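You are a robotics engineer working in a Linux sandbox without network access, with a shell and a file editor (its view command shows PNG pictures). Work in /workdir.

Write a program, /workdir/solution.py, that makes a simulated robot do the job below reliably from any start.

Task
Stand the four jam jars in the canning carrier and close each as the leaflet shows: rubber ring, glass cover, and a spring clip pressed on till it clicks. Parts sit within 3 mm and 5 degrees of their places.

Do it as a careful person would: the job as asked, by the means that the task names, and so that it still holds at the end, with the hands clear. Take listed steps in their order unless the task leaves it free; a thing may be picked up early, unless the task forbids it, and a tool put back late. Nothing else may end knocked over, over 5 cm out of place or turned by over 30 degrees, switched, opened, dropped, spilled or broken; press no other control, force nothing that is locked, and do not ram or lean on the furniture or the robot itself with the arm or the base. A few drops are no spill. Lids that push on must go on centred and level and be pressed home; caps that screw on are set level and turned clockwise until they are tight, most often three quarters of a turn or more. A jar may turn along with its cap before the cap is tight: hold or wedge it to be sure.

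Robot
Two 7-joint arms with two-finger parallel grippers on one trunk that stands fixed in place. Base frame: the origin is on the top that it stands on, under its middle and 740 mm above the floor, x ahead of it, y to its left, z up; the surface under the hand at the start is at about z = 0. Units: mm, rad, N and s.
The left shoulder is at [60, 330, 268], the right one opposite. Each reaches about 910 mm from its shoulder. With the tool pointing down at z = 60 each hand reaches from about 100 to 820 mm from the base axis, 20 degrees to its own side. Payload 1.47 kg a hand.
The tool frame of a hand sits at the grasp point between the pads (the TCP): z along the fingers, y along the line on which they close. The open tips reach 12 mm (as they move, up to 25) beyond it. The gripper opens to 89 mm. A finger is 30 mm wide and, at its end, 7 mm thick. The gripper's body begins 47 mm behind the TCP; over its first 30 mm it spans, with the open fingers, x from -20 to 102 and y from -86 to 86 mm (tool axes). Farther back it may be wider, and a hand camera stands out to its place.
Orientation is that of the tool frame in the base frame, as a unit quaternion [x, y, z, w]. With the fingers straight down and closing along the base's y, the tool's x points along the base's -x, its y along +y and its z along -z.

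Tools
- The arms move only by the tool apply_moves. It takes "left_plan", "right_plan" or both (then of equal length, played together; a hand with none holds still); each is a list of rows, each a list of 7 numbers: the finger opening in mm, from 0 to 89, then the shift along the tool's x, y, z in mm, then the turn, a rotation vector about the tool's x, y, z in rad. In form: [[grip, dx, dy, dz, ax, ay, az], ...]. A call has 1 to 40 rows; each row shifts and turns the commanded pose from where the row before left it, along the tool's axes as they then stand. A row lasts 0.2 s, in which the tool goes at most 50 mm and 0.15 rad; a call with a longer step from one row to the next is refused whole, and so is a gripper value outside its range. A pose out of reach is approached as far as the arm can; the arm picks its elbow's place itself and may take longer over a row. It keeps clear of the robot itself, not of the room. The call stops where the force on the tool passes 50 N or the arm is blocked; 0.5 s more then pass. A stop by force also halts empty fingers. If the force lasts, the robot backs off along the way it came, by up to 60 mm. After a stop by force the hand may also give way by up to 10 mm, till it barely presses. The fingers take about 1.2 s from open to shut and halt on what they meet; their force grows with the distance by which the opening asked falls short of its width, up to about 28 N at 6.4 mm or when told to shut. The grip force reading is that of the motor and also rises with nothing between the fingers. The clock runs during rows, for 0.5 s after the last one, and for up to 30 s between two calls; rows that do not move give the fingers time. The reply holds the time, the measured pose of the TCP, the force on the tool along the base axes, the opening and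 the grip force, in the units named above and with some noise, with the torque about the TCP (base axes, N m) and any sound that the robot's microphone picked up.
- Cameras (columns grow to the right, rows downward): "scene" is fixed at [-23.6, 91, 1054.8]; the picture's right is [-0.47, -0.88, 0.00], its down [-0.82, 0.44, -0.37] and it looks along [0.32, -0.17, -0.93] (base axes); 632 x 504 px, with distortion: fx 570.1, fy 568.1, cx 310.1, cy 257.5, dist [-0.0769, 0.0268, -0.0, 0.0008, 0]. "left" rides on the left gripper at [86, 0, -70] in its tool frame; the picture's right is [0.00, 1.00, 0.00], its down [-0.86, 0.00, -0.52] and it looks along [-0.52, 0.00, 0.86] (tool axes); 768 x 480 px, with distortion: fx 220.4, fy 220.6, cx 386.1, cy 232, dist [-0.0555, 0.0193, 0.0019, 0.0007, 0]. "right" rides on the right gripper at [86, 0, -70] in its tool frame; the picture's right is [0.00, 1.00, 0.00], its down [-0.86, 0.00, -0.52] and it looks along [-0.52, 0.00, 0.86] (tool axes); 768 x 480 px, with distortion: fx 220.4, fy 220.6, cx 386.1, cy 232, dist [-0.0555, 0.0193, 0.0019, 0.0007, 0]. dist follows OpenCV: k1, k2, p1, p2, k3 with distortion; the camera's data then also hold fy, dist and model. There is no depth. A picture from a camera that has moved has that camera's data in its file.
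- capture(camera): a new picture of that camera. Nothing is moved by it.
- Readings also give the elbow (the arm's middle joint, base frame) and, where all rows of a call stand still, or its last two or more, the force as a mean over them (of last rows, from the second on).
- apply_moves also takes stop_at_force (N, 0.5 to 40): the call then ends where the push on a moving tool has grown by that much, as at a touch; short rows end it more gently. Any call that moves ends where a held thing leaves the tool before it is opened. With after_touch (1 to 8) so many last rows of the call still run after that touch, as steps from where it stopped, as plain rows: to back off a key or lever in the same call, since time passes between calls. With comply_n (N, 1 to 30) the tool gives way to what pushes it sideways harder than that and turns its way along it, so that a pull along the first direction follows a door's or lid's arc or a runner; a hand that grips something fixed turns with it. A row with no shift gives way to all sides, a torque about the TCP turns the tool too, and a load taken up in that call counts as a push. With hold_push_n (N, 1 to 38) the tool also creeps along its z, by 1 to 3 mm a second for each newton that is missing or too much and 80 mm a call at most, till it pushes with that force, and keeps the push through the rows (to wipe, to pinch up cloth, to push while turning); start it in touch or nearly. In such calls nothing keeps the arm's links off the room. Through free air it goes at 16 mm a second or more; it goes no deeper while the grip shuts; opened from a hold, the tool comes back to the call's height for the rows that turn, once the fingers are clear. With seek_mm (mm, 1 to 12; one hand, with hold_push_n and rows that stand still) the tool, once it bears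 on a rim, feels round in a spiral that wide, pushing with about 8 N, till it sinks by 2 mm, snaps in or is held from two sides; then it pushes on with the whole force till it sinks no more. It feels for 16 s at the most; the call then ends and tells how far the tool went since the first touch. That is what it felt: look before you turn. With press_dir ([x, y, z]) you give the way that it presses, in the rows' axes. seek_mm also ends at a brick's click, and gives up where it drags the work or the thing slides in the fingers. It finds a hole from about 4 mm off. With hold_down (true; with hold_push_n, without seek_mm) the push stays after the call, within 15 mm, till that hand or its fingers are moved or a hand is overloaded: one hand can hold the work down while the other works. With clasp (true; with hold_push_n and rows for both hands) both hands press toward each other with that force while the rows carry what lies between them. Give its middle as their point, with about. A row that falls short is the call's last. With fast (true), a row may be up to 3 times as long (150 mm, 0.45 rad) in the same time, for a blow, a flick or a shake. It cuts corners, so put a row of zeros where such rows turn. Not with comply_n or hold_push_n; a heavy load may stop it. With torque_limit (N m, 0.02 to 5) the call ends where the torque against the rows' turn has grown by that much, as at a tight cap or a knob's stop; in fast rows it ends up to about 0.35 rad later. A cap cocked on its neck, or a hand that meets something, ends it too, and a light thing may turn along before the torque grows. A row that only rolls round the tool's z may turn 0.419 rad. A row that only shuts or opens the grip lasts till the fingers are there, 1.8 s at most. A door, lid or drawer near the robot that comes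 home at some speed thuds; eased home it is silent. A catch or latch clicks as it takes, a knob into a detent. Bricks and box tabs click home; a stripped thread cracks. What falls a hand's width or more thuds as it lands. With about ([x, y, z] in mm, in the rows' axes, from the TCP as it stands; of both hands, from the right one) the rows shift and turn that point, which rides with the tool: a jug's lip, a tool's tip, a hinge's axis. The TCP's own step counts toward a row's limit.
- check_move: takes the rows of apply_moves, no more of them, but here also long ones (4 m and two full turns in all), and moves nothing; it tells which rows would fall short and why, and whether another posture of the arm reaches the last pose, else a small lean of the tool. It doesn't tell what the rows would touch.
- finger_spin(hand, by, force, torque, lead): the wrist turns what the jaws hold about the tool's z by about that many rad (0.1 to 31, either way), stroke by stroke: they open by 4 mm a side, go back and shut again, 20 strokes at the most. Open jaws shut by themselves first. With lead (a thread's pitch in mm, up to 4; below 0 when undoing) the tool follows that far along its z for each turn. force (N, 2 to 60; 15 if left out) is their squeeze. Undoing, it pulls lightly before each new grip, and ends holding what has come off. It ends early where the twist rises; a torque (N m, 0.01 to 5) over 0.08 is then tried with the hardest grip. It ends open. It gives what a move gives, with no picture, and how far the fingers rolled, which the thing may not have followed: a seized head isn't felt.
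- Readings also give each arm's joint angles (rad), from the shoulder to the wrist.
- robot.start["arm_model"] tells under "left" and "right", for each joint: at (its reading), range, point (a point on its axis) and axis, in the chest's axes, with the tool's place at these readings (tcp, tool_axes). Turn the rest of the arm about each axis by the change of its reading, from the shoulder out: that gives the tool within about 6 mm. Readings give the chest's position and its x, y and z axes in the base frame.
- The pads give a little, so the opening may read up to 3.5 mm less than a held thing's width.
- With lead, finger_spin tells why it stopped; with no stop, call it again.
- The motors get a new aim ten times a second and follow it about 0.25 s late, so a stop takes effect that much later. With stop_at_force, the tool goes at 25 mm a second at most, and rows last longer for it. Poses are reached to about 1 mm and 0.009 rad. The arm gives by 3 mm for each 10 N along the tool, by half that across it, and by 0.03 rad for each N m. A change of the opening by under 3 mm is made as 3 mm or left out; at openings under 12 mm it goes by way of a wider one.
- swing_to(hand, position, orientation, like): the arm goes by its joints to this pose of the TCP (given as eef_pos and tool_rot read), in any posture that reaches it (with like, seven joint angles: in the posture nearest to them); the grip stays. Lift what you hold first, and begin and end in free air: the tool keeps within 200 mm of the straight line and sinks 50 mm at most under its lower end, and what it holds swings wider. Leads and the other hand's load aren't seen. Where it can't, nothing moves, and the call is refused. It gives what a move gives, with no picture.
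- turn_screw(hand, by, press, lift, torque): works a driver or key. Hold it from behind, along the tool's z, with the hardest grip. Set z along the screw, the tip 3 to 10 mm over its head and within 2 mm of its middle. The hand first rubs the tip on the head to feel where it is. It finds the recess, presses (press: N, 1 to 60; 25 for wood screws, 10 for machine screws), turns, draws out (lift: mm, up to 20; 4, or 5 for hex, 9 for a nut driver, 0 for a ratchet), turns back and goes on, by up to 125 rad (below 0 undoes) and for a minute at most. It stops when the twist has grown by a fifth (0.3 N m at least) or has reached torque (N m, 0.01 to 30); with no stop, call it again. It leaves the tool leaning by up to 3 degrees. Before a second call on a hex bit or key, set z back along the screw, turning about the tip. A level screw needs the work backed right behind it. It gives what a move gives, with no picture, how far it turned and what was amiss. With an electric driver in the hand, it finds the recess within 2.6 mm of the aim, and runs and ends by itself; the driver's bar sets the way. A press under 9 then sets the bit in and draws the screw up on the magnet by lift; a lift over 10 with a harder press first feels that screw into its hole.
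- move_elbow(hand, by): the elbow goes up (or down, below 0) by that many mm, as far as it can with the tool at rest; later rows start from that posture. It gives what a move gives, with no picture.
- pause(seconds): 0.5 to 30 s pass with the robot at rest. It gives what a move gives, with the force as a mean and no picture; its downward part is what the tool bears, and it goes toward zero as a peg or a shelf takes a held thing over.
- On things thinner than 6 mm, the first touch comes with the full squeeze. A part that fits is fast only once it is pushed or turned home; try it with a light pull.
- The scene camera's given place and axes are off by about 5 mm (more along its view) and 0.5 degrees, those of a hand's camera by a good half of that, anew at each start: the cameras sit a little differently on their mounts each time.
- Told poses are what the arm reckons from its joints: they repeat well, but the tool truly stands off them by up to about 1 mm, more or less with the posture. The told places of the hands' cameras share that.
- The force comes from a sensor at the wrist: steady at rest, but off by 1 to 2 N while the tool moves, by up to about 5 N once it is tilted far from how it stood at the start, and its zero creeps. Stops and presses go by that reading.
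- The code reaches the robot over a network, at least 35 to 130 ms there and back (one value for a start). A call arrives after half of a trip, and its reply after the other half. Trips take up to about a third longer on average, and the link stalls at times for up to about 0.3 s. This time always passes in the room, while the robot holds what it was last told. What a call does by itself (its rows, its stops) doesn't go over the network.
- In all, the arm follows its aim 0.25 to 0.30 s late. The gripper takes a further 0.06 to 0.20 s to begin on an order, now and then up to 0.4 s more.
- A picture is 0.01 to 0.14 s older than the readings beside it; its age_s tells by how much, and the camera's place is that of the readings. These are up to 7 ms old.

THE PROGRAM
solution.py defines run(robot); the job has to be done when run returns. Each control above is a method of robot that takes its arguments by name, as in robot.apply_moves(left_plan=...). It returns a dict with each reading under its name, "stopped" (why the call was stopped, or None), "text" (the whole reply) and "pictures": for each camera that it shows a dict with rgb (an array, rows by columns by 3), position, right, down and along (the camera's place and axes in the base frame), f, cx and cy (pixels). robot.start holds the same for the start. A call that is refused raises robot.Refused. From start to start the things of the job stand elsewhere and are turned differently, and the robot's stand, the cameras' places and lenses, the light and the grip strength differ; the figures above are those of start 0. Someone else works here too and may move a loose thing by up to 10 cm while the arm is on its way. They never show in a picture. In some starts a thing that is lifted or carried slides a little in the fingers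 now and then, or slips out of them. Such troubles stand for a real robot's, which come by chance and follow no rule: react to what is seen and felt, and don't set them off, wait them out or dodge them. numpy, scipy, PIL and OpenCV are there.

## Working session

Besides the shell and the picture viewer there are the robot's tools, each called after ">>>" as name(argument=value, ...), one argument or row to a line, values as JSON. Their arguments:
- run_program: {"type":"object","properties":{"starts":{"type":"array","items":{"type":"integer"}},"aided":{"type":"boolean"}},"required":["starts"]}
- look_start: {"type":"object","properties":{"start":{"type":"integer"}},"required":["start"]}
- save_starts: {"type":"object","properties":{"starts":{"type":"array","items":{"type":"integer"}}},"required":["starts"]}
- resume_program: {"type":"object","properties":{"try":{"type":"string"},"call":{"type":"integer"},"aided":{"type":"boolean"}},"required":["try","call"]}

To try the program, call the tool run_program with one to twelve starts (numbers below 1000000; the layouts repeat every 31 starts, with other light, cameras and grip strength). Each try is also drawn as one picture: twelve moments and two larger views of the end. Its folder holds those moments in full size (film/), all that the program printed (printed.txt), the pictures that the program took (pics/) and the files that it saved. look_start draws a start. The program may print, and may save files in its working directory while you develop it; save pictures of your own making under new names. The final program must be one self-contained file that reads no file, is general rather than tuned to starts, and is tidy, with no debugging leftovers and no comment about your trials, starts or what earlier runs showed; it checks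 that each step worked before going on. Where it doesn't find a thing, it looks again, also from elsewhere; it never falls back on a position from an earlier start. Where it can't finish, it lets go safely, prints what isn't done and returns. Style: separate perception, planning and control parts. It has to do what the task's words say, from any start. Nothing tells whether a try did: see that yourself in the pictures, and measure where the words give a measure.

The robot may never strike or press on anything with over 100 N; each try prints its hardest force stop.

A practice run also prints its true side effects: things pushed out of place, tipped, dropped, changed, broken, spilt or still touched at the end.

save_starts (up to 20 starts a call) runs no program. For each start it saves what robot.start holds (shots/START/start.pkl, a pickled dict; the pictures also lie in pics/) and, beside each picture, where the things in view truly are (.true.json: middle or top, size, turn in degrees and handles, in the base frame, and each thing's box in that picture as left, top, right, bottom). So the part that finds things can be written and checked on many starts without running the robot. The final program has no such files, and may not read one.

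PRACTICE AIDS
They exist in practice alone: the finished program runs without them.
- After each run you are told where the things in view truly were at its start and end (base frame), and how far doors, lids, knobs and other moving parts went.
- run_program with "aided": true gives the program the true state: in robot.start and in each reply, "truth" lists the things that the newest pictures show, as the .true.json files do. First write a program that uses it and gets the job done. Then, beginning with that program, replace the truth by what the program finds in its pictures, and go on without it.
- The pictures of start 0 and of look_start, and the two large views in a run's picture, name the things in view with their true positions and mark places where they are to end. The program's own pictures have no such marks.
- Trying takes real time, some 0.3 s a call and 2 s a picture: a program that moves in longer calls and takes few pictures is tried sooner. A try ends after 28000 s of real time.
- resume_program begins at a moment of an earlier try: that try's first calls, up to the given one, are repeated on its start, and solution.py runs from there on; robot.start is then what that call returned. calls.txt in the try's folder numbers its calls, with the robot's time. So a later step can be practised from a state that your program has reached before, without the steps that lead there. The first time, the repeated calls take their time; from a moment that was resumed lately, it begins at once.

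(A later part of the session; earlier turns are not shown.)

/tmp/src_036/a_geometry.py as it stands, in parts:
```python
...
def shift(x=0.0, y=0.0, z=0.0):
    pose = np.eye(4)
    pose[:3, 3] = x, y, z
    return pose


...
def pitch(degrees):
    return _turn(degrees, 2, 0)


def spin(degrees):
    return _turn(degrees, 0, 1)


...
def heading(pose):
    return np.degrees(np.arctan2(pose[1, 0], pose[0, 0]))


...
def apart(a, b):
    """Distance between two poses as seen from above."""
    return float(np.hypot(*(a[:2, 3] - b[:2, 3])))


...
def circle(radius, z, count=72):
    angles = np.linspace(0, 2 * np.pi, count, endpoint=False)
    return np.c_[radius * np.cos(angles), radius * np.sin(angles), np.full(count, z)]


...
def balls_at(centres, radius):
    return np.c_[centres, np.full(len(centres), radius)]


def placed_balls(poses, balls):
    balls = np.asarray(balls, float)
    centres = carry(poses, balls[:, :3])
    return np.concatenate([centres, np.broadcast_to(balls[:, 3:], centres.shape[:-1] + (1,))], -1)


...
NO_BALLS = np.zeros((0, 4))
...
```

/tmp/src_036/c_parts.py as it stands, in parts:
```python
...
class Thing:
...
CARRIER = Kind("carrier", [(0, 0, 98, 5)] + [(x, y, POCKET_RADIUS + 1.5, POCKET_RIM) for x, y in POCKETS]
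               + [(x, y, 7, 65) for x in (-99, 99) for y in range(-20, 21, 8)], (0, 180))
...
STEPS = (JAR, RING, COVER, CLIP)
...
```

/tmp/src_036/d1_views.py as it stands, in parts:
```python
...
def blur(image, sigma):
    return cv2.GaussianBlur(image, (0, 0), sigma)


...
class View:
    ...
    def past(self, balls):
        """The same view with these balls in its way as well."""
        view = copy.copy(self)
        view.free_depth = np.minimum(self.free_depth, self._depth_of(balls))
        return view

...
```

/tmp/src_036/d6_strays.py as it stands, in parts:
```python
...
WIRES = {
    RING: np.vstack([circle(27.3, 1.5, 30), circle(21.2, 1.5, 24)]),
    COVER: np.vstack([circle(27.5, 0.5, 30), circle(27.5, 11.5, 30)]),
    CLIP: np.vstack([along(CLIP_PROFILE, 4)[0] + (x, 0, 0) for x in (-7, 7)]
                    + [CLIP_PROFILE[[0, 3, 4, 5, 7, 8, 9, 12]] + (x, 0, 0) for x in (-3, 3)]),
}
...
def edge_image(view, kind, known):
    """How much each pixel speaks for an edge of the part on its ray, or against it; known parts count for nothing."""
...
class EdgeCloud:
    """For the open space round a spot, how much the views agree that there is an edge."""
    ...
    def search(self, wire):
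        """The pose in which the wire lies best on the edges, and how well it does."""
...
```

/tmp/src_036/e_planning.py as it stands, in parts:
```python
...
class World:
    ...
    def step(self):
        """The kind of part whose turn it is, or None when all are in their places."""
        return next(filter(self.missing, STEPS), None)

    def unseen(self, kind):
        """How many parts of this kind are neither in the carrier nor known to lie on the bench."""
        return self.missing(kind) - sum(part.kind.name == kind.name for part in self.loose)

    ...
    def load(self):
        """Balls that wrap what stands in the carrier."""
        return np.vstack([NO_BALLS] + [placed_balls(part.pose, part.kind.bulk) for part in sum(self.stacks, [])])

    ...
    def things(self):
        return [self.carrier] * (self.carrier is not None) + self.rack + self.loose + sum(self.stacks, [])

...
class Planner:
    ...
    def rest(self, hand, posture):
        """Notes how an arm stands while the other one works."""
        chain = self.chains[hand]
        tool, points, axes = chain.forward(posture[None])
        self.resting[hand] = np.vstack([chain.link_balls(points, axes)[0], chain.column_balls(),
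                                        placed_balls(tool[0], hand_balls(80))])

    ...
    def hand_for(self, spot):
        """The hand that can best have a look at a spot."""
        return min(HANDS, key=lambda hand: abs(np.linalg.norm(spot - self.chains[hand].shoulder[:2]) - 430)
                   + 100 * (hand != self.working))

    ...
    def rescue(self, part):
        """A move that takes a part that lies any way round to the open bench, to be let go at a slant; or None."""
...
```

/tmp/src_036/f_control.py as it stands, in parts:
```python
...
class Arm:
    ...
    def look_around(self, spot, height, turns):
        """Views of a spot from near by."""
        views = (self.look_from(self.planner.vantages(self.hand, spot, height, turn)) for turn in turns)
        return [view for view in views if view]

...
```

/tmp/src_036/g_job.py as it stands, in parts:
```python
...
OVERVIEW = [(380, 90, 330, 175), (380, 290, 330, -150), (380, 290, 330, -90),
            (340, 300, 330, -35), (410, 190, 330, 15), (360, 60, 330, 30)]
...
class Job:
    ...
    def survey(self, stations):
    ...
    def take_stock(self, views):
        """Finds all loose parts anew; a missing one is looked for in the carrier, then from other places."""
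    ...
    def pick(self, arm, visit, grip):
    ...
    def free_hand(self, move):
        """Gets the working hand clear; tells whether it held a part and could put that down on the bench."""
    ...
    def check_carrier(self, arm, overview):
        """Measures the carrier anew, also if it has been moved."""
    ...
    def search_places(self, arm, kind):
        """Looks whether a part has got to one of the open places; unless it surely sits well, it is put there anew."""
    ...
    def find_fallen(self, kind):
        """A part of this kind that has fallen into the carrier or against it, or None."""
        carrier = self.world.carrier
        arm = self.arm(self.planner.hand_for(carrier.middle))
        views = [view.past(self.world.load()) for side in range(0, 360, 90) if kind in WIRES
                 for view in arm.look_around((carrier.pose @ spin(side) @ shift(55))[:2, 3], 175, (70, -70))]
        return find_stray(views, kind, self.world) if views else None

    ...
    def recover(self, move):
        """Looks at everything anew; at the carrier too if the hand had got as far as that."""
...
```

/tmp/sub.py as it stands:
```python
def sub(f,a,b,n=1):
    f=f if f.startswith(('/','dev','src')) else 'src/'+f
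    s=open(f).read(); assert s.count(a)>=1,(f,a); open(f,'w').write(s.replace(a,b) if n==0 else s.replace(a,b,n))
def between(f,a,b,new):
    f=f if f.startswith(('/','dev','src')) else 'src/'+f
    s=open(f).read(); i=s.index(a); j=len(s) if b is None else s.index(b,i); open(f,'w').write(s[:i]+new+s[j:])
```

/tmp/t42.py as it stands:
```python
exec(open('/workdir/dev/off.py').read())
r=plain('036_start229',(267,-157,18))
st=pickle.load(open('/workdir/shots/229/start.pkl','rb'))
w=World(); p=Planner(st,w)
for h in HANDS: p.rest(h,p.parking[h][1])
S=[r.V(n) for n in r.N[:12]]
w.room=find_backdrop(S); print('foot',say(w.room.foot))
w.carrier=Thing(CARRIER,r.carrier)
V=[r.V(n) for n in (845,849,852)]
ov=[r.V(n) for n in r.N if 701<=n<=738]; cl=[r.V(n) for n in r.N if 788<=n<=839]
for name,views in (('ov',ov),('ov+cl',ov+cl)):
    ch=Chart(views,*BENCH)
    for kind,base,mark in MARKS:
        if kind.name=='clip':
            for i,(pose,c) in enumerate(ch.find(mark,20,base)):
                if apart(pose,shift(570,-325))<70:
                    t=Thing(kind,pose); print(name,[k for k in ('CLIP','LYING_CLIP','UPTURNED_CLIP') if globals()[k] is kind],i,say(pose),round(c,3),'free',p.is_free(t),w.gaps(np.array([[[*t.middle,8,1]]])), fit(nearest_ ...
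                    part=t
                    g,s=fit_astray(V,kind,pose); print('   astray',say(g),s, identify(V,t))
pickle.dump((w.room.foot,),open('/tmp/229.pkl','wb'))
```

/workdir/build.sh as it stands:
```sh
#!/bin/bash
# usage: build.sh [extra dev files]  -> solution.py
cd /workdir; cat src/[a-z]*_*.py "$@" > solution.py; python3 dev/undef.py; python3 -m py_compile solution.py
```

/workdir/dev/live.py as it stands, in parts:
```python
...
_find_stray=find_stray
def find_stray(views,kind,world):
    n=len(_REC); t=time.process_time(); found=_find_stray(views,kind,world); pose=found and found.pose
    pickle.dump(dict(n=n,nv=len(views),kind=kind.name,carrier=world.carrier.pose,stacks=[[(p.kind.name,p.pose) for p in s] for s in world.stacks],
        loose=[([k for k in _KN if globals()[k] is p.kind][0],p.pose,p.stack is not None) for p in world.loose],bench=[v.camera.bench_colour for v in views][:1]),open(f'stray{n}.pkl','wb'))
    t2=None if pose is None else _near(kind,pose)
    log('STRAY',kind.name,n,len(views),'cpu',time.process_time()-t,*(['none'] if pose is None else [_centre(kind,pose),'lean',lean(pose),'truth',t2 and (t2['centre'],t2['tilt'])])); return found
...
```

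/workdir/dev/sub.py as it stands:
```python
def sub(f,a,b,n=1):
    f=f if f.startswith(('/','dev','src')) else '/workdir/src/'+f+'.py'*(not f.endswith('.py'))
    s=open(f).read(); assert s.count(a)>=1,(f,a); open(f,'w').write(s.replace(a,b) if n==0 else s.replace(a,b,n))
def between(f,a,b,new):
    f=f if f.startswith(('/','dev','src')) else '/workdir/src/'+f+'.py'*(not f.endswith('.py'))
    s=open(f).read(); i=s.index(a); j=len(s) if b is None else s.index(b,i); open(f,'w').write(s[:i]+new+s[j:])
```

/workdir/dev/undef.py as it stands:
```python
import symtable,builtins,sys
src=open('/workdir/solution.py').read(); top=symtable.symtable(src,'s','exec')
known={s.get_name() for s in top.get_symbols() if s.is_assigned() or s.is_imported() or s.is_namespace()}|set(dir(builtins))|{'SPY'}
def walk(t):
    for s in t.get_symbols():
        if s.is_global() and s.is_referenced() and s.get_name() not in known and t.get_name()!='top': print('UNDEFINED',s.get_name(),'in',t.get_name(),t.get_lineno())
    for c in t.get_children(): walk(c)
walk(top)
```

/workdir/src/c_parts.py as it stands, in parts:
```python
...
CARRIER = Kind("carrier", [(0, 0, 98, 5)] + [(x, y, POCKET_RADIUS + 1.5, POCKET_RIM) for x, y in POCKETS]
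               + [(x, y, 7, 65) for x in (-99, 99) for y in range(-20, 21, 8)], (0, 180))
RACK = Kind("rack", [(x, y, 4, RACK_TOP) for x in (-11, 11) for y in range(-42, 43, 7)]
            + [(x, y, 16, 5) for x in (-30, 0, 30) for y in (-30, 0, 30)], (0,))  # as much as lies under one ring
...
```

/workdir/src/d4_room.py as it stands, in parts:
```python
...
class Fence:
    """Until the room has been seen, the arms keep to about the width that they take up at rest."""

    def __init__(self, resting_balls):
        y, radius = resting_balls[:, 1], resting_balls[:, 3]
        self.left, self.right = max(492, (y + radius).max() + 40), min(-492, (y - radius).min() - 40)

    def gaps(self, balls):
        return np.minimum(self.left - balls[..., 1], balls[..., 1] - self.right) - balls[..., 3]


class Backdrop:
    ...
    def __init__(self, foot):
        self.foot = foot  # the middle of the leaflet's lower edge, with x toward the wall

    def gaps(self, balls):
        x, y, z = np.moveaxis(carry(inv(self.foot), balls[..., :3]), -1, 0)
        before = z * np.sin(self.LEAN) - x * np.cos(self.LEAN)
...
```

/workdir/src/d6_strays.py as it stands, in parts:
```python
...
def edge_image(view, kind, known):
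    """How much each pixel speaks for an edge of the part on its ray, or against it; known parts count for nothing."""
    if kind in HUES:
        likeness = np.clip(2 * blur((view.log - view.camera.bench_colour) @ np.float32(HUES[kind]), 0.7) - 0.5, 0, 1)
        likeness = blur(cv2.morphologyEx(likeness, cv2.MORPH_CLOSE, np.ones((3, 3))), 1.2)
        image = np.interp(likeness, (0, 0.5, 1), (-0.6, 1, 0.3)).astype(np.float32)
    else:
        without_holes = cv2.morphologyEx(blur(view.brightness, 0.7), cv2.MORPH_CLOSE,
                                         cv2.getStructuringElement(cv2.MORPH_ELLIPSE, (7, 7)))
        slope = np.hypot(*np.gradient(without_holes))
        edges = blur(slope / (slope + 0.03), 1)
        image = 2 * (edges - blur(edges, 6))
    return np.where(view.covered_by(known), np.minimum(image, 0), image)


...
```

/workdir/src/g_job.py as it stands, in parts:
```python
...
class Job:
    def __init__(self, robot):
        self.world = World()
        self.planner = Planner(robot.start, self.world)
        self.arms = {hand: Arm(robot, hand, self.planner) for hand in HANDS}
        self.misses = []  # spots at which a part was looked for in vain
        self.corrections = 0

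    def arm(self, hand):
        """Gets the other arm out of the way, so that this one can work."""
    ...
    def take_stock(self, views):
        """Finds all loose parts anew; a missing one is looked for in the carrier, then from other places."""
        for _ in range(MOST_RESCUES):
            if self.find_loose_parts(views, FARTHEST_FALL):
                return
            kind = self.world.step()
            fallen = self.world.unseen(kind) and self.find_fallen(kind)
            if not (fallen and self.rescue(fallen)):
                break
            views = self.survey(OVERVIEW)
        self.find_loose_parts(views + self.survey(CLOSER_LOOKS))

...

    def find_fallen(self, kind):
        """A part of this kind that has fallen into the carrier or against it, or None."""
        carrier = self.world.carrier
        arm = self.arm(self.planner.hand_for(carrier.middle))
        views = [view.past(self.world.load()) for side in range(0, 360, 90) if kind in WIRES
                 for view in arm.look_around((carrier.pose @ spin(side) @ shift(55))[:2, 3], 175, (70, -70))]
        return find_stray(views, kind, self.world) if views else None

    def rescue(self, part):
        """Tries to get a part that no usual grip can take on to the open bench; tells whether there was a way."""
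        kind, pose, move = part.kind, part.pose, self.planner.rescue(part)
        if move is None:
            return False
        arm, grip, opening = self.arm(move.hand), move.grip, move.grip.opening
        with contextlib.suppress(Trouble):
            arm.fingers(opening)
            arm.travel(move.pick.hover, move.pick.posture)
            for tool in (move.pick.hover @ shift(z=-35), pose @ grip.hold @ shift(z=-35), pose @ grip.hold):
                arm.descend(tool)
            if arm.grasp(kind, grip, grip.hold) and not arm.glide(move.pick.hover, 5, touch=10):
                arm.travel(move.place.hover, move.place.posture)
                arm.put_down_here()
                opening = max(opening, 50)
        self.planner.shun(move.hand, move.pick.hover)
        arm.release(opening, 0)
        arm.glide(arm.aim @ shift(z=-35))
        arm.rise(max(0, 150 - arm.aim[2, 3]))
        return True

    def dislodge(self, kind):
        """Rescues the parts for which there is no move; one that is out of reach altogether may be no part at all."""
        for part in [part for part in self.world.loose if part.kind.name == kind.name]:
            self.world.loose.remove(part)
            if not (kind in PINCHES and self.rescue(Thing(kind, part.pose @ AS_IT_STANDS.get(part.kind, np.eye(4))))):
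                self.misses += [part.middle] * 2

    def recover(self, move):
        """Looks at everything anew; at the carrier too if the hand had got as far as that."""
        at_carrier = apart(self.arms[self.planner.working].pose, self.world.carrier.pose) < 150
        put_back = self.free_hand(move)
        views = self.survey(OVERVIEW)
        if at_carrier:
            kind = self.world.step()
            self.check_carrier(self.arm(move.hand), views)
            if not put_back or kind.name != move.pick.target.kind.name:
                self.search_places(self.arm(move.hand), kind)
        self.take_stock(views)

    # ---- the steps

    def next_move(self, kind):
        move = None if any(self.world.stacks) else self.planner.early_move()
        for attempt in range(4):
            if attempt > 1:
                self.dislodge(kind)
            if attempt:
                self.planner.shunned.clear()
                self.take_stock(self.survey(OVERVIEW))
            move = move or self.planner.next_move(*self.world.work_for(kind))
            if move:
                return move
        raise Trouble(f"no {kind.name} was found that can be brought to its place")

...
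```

View /workdir/view/a.png

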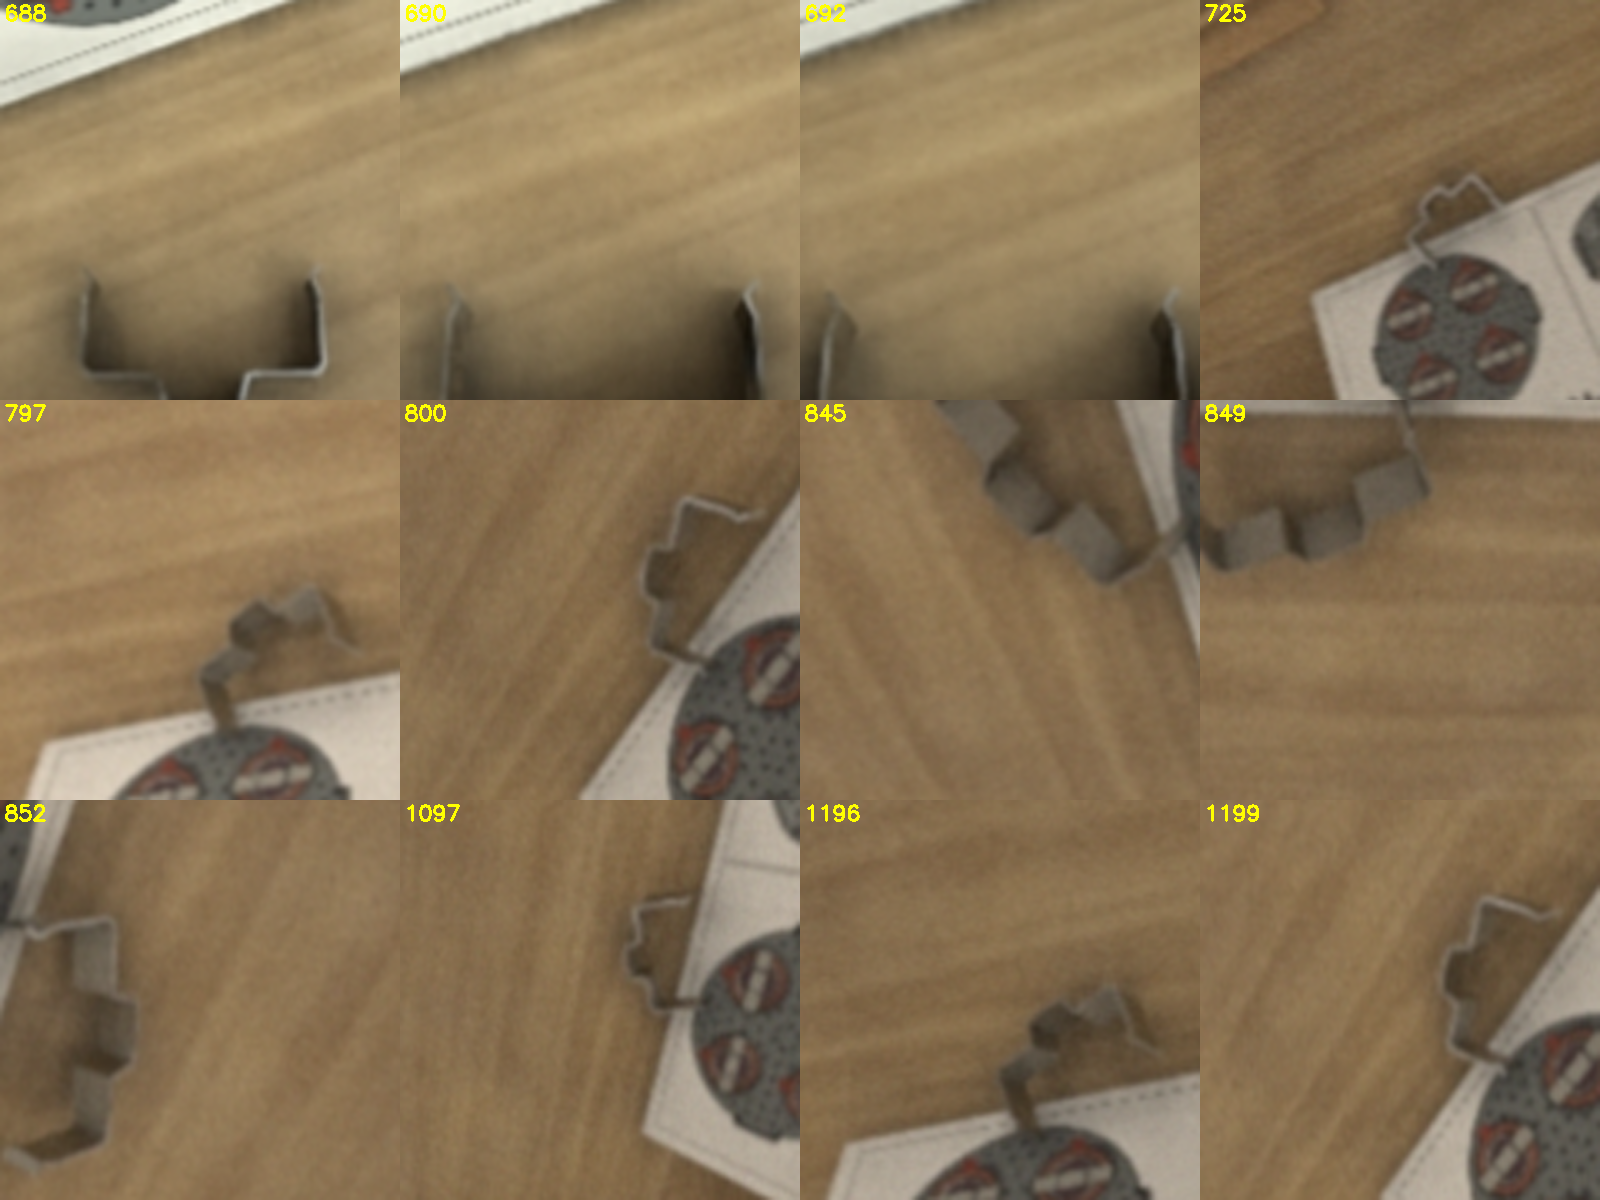

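View /workdir/view/b.png

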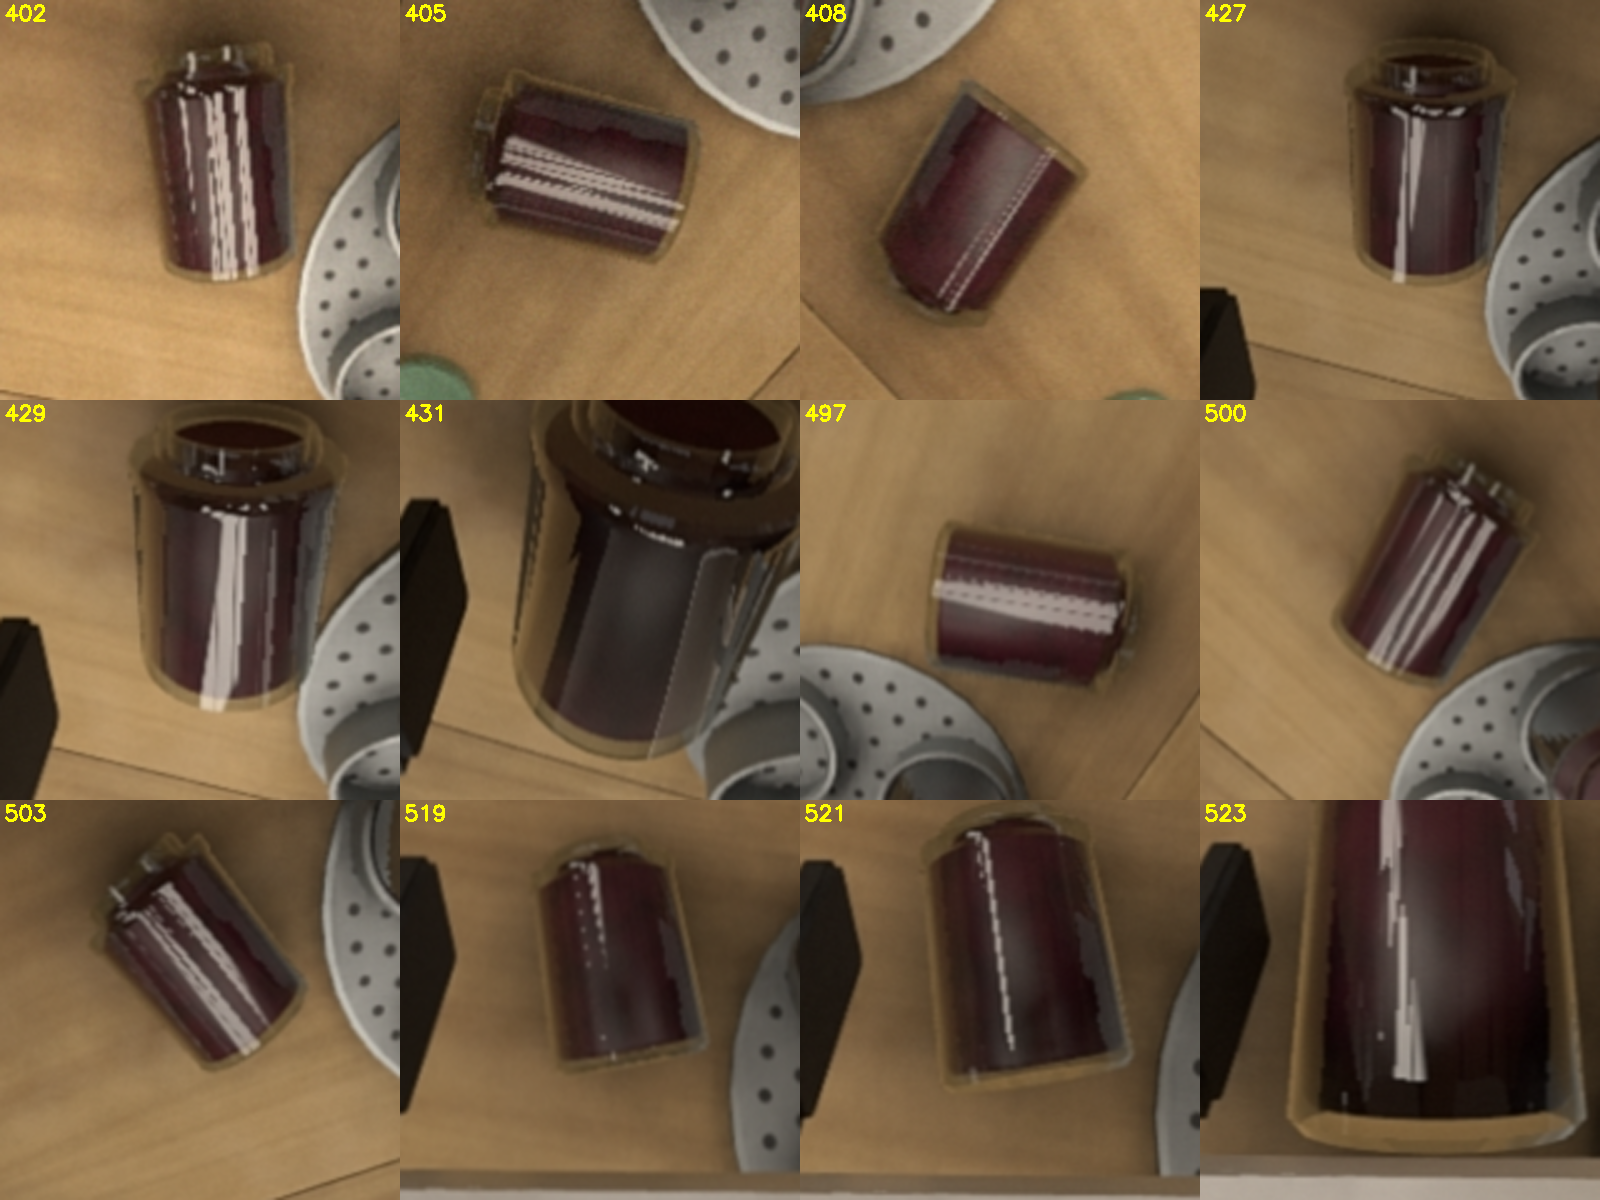

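```bash
cd /workdir; grep -n "def grid" -A6 dev/vw.py; sed -i "s#'/workdir/view/\([ab]\).png'#'\1.png'#" /tmp/t44.py; sed -i 's/,((500,-100).*1094))):/):/' /tmp/t44.py; python3 /tmp/t44.py
```

```text
6:def grid(ims,cols,out):
7-    h=max(i.shape[0] for i in ims); w=max(i.shape[1] for i in ims)
8-    ims=[cv2.copyMakeBorder(i if i.ndim==3 else cv2.cvtColor(i,cv2.COLOR_GRAY2BGR),0,h-i.shape[0],0,w-i.shape[1],cv2.BORDER_CONSTANT) for i in ims]
9-    while len(ims)%cols: ims.append(np.zeros_like(ims[0]))
10-    cv2.imwrite('/workdir/view/'+out,np.vstack([np.hstack(ims[i:i+cols]) for i in range(0,len(ims),cols)]))
11-def zoom(im,f): return cv2.resize(im,None,fx=f,fy=f,interpolation=cv2.INTER_CUBIC)
12-from scipy.spatial.transform import Rotation as Rot
foot (586.8 -211.1 0.0 | 0.3 tilt 0.0)
(492, -313) (581.7 -302.0 25.6 | -156.0 tilt 123.1) 0.12457526 17.57193684577942
('right', 3, np.float64(3.49582310811795), np.float64(3.988167259689675)) 19.688305139541626
(492, -313) (585.6 -304.0 18.5 | -34.1 tilt 101.7) 0.14656606 12.591793775558472
```

View /workdir/view/a.png

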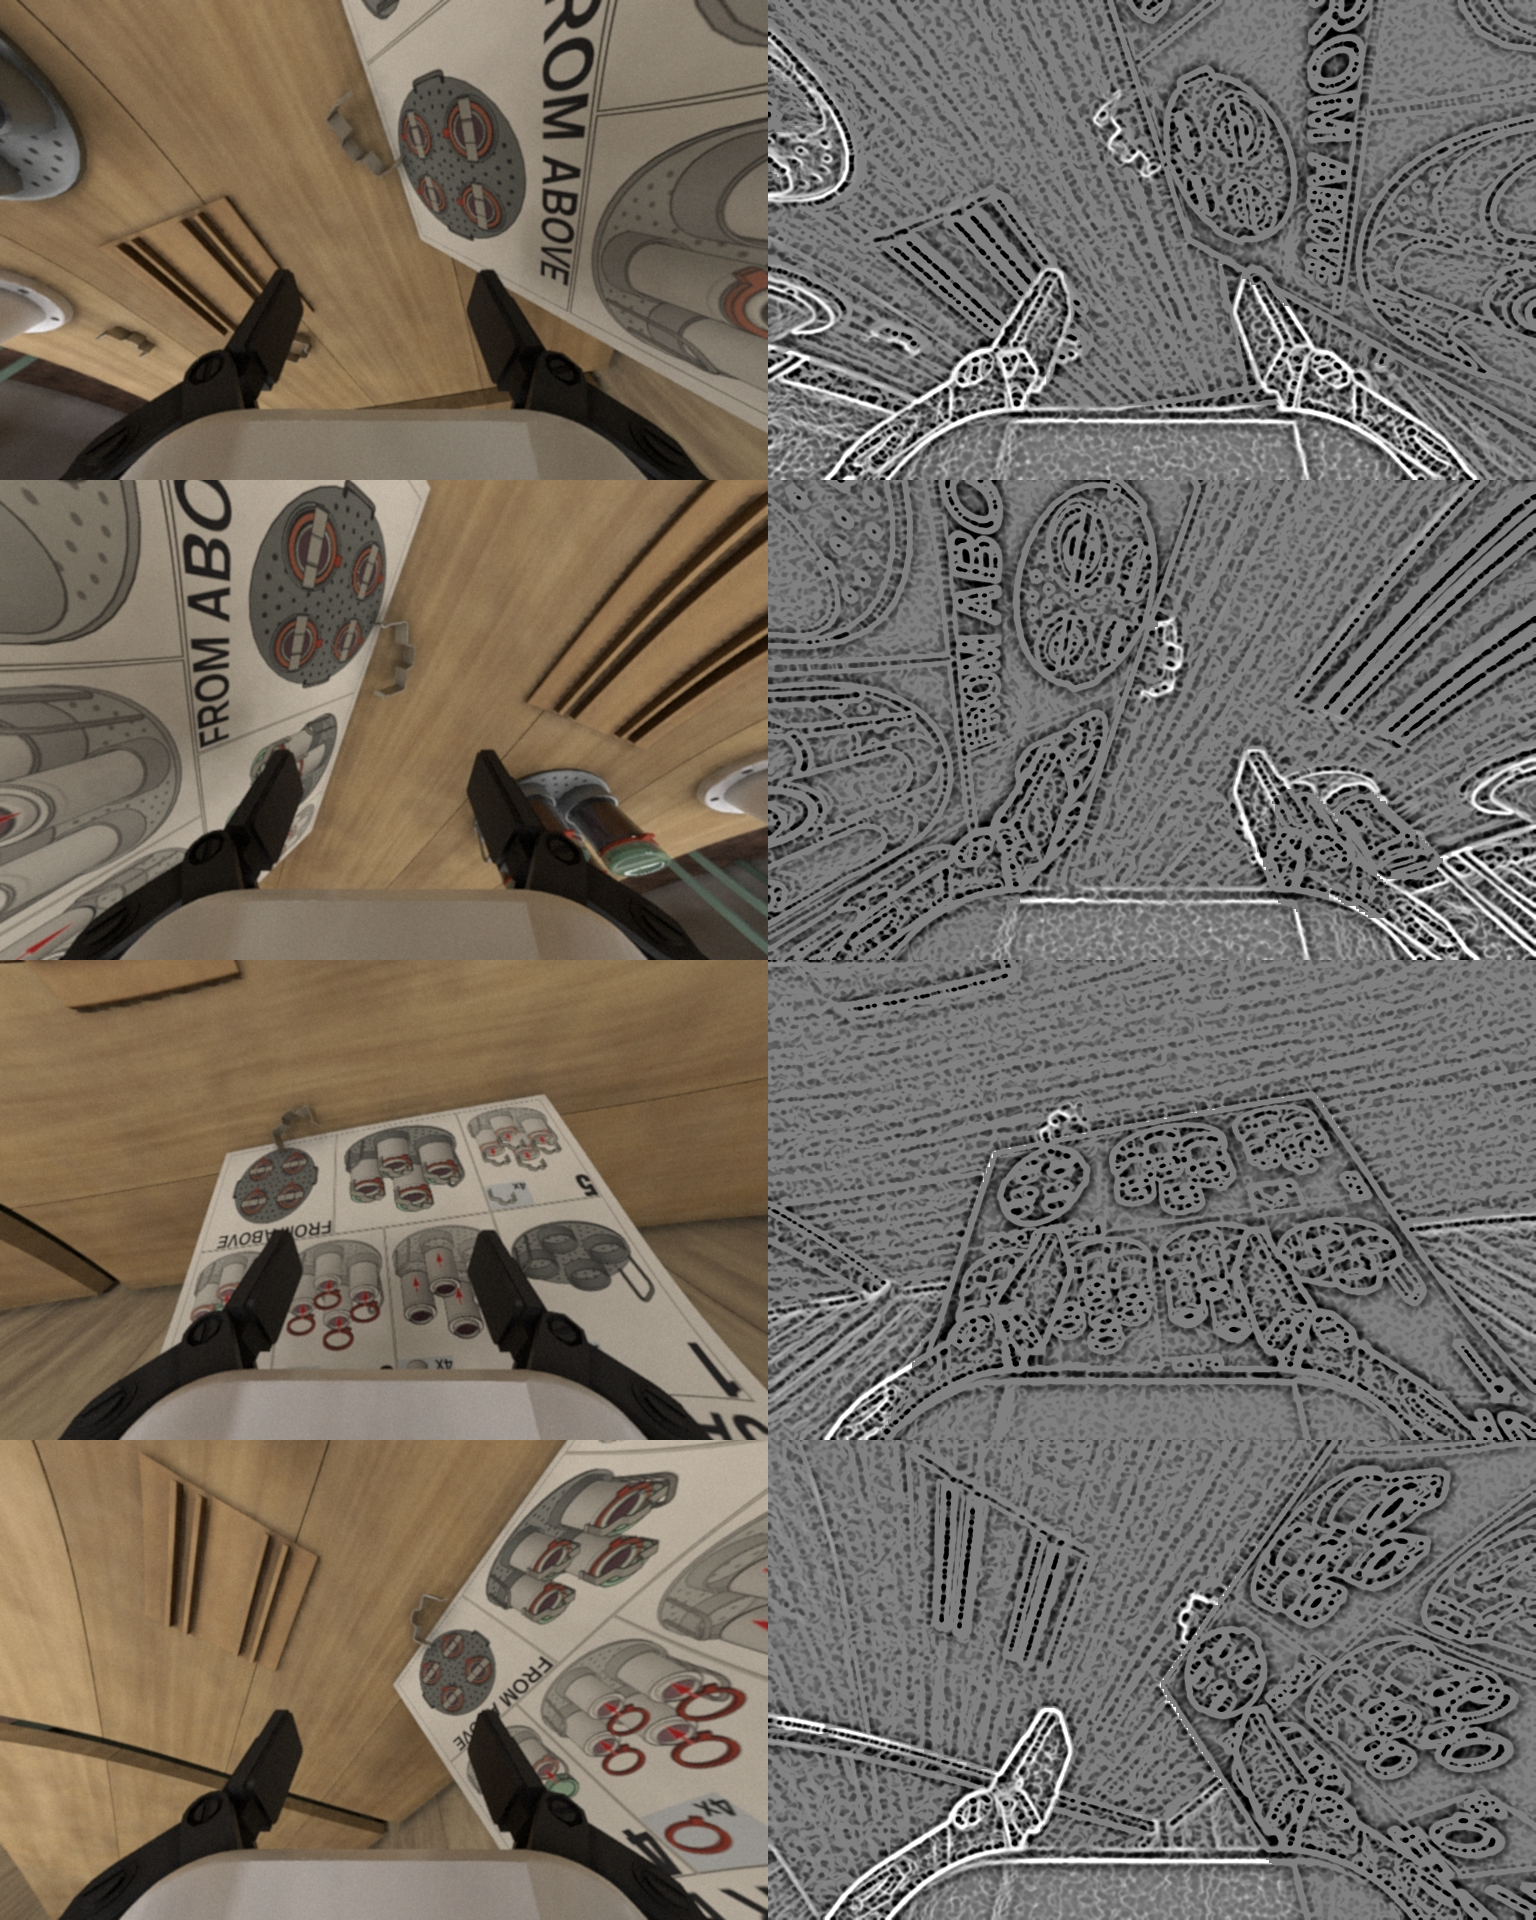

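View /workdir/view/b.png

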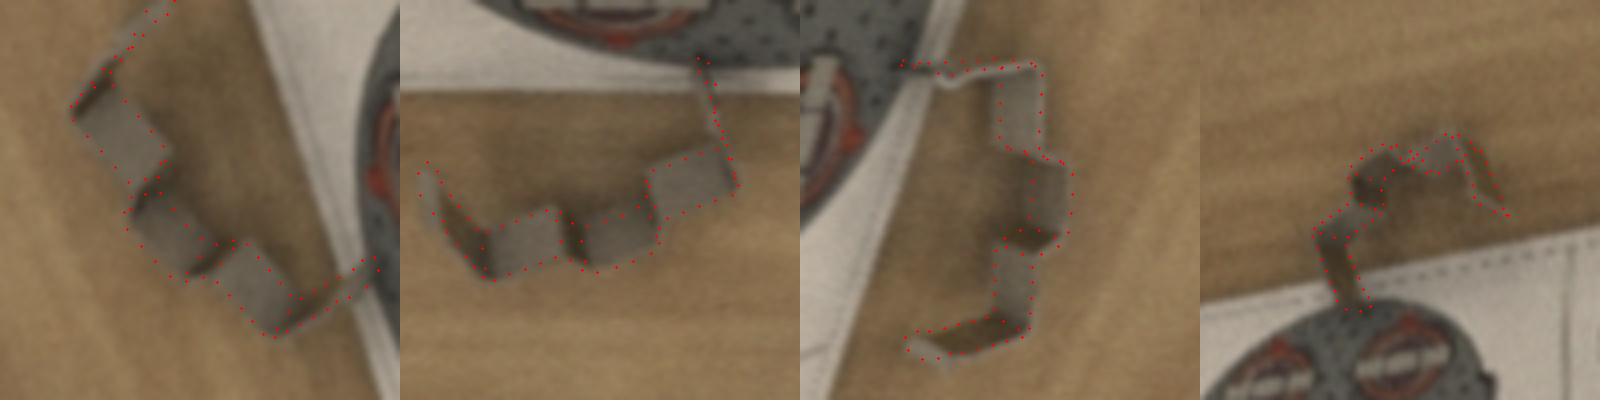

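```bash
cd /workdir; cat > /tmp/e3.py <<'E'
exec(open('/workdir/dev/sub.py').read())
sub('d4_room','''take up at rest."""

''','''take up at rest."""
    balls = NO_BALLS

''')
sub('d4_room','''with x toward the wall
''','''with x toward the wall
        sheet = [(0, y, z) for y in range(6 - self.HALF_WIDTH, self.HALF_WIDTH, 12) for z in range(6, 300, 12)]
        self.balls = placed_balls(foot @ pitch(np.degrees(self.LEAN)), balls_at(sheet, 8))
''')
sub('c_parts','''for x in (-99, 99) for y in range(-20, 21, 8)], (0, 180))
''','''for x in (-99, 99) for y in range(-20, 21, 8)], (0, 180),
               bulk=np.vstack([balls_at(circle(72, 5, 24), 27), [(0, 0, 5, 50), (99, 0, 45, 30), (-99, 0, 45, 30)]]))
''')
sub('d6_strays','''        image = 2 * (edges - blur(edges, 6))
''','''        grey = cv2.dilate(blur((view.log - view.camera.bench_colour) @ np.float32([-1, 0, 1]), 0.7), np.ones((9, 9)))
        image = 2 * (edges - blur(edges, 6))
        image = np.minimum(image, image * np.clip(grey / 0.25, 0, 1))
''')
between('d6_strays','def find_stray',None,'''def find_stray(views, kind, world, spot):
    """A part that is not among the known ones and lies in or by the carrier, or round another spot; or None."""
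    in_the_open = not np.allclose(spot, world.carrier.middle)
    known = [thing for thing in world.things() if thing.kind.name == kind.name
             or in_the_open and (thing.kind is CARRIER or thing.stack is not None)]
    known = np.vstack([world.room.balls] + [placed_balls(thing.pose, thing.kind.bulk) for thing in known])
    cloud = EdgeCloud(views, [edge_image(view, kind, known) for view in views], spot, world.gaps)
    pose, score = cloud.search(WIRES[kind])
    return Thing(kind, pose) if score > (0.09 if in_the_open else 0.165) else None
''')
sub('g_job','''        self.corrections = 0

''','''        self.losses = []  # spots at which the hand was when a part went missing
        self.corrections = 0

''')
sub('g_job','self.find_fallen(kind)\n','self.find_fallen(kind, self.world.carrier.middle)\n')
between('g_job','    def find_fallen','    def rescue','''    def find_fallen(self, kind, spot):
        """A part of this kind that has fallen among the things round a spot, or None."""
        arm, frame = self.arm(self.planner.hand_for(spot)), shift(*spot) @ spin(heading(self.world.carrier.pose))
        views = [view.past(self.world.load()) for side in range(0, 360, 90) if kind in WIRES
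                 for view in arm.look_around((frame @ spin(side) @ shift(55))[:2, 3], 175, (70, -70))]
        return find_stray(views, kind, self.world, spot) if views else None

''')
sub('g_job','''    def dislodge(self, kind):
''','''    def search_losses(self, kind):
        """A part that has not turned up again may lean on something near where it was lost."""
        for spot in self.losses:
            fallen = self.world.unseen(kind) and self.find_fallen(kind, spot)
            if fallen:
                self.rescue(fallen)

    def dislodge(self, kind):
''')
between('g_job','    def recover','    # ---- the steps','''    def recover(self, move):
        """Looks at everything anew; at the carrier too if the hand had got as far as that."""
        hand = self.arms[self.planner.working].pose
        put_back = self.free_hand(move)
        views = self.survey(OVERVIEW)
        if apart(hand, self.world.carrier.pose) < 150:
            kind = self.world.step()
            self.check_carrier(self.arm(move.hand), views)
            if not put_back or kind.name != move.pick.target.kind.name:
                self.search_places(self.arm(move.hand), kind)
        self.take_stock(views)
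        self.losses = self.losses + [hand[:2, 3]] if any(map(self.world.unseen, STEPS)) else []

''')
sub('g_job','''            if attempt > 1:
''','''            if attempt > 1:
                self.search_losses(kind)
''')
sub('dev/live.py','''def find_stray(views,kind,world):
    n=len(_REC); t=time.process_time(); found=_find_stray(views,kind,world);''','''def find_stray(views,kind,world,spot):
    n=len(_REC); t=time.process_time(); found=_find_stray(views,kind,world,spot);''')
sub('dev/live.py','pickle.dump(dict(n=n,','pickle.dump(dict(spot=spot,foot=world.room.foot,rack=[t.pose for t in world.rack],n=n,')
E
python3 /tmp/e3.py; ./build.sh; grep -n '.\{121,\}' src/*.py; grep -n "^def balls_at" -A4 src/*.py; grep -n "^NO_BALLS" src/*.py; grep -h "STRAY clip" -B1 runs/02[6-9]*/log.txt | grep -v "^--" | paste - - | cut -c1-170
```

```text
src/a_geometry.py:102:def balls_at(centres, radius):
src/a_geometry.py-103-    return np.c_[centres, np.full(len(centres), radius)]
src/a_geometry.py-104-
src/a_geometry.py-105-
src/a_geometry.py-106-def placed_balls(poses, balls):
src/a_geometry.py:120:NO_BALLS = np.zeros((0, 4))
831 capture right work	STRAY clip 189 8 cpu 0.0 none
1025 capture right work	STRAY clip 246 8 cpu 0.0 none
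1308 capture right work	STRAY clip 319 8 cpu 0.0 none
1624 capture right work	STRAY clip 410 8 cpu 0.0 none
1922 capture right work	STRAY clip 488 8 cpu 0.0 none
926 capture left work	STRAY clip 207 8 cpu 0.0 none
1418 capture left work	STRAY clip 314 8 cpu 0.0 none
1659 capture left work	STRAY clip 380 8 cpu 0.0 none
703 capture right work	STRAY clip 173 8 cpu 0.0 none
1125 capture left work	STRAY clip 282 8 cpu 0.0 none
1426 capture right work	STRAY clip 359 8 cpu 0.0 none
```

```bash
cd /workdir; ls; ls dev; ls runs | tail; wc -l src/*.py; cat build.sh
```

```text
__pycache__
build.sh
dev
lg
ov
pics
runs
shots
solution.py
src
start0
truth.py
view
base.py
bench.py
bias.py
cal0.pkl
cal0.py
collect.py
data.py
drop_plan.txt
drops.py
ends.py
env.py
ex1.py
ex10.py
ex11.py
ex2.py
ex3.py
ex4.py
ex5.py
ex6.py
ex7.py
ex8.py
ex9.py
ex_ring.py
ex_topple.py
geo0.py
hooks.py
jolts.py
kin0.py
lint.py
live.py
lying.py
lying2.py
nudg.py
off.py
ov.py
ov2.py
plain.py
pp.py
probe.py
refit.py
rings.py
rings2.py
score.py
seated.py
show.py
simplan.py
simring.py
slides.py
slips.py
slips2.py
spd.py
strays.py
sub.py
t1.py
t_70.py
t_85.py
t_bias.py
t_cal.py
t_carr.py
t_cov.py
t_det.py
t_early.py
t_fit.py
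t_hand.py
t_id.py
t_id2.py
t_insp.py
t_jar.py
t_park.py
t_park2.py
t_ph.py
t_ph2.py
t_pinch.py
t_pinch2.py
t_present.py
t_ref.py
t_ref2.py
t_rescue.py
t_rim.py
t_sclip.py
t_see.py
t_self.py
t_self2.py
t_self3.py
t_self4.py
t_sign.py
t_stock.py
t_stray.py
t_tab.py
t_turn.py
t_up.py
tl.py
topple_starts.txt
undef.py
vw.py
why.py
036_start220
036_start221
036_start222
036_start223
036_start224
036_start225
036_start226
036_start227
036_start228
036_start229
   122 src/a_geometry.py
   115 src/b_body.py
   174 src/c_parts.py
   194 src/d1_views.py
   112 src/d2_detect.py
   169 src/d3_outline.py
    77 src/d4_room.py
   180 src/d5_things.py
    80 src/d6_strays.py
   454 src/e_planning.py
   248 src/f_control.py
   433 src/g_job.py
  2358 total
#!/bin/bash
# usage: build.sh [extra dev files]  -> solution.py
cd /workdir; cat src/[a-z]*_*.py "$@" > solution.py; python3 dev/undef.py; python3 -m py_compile solution.py
```

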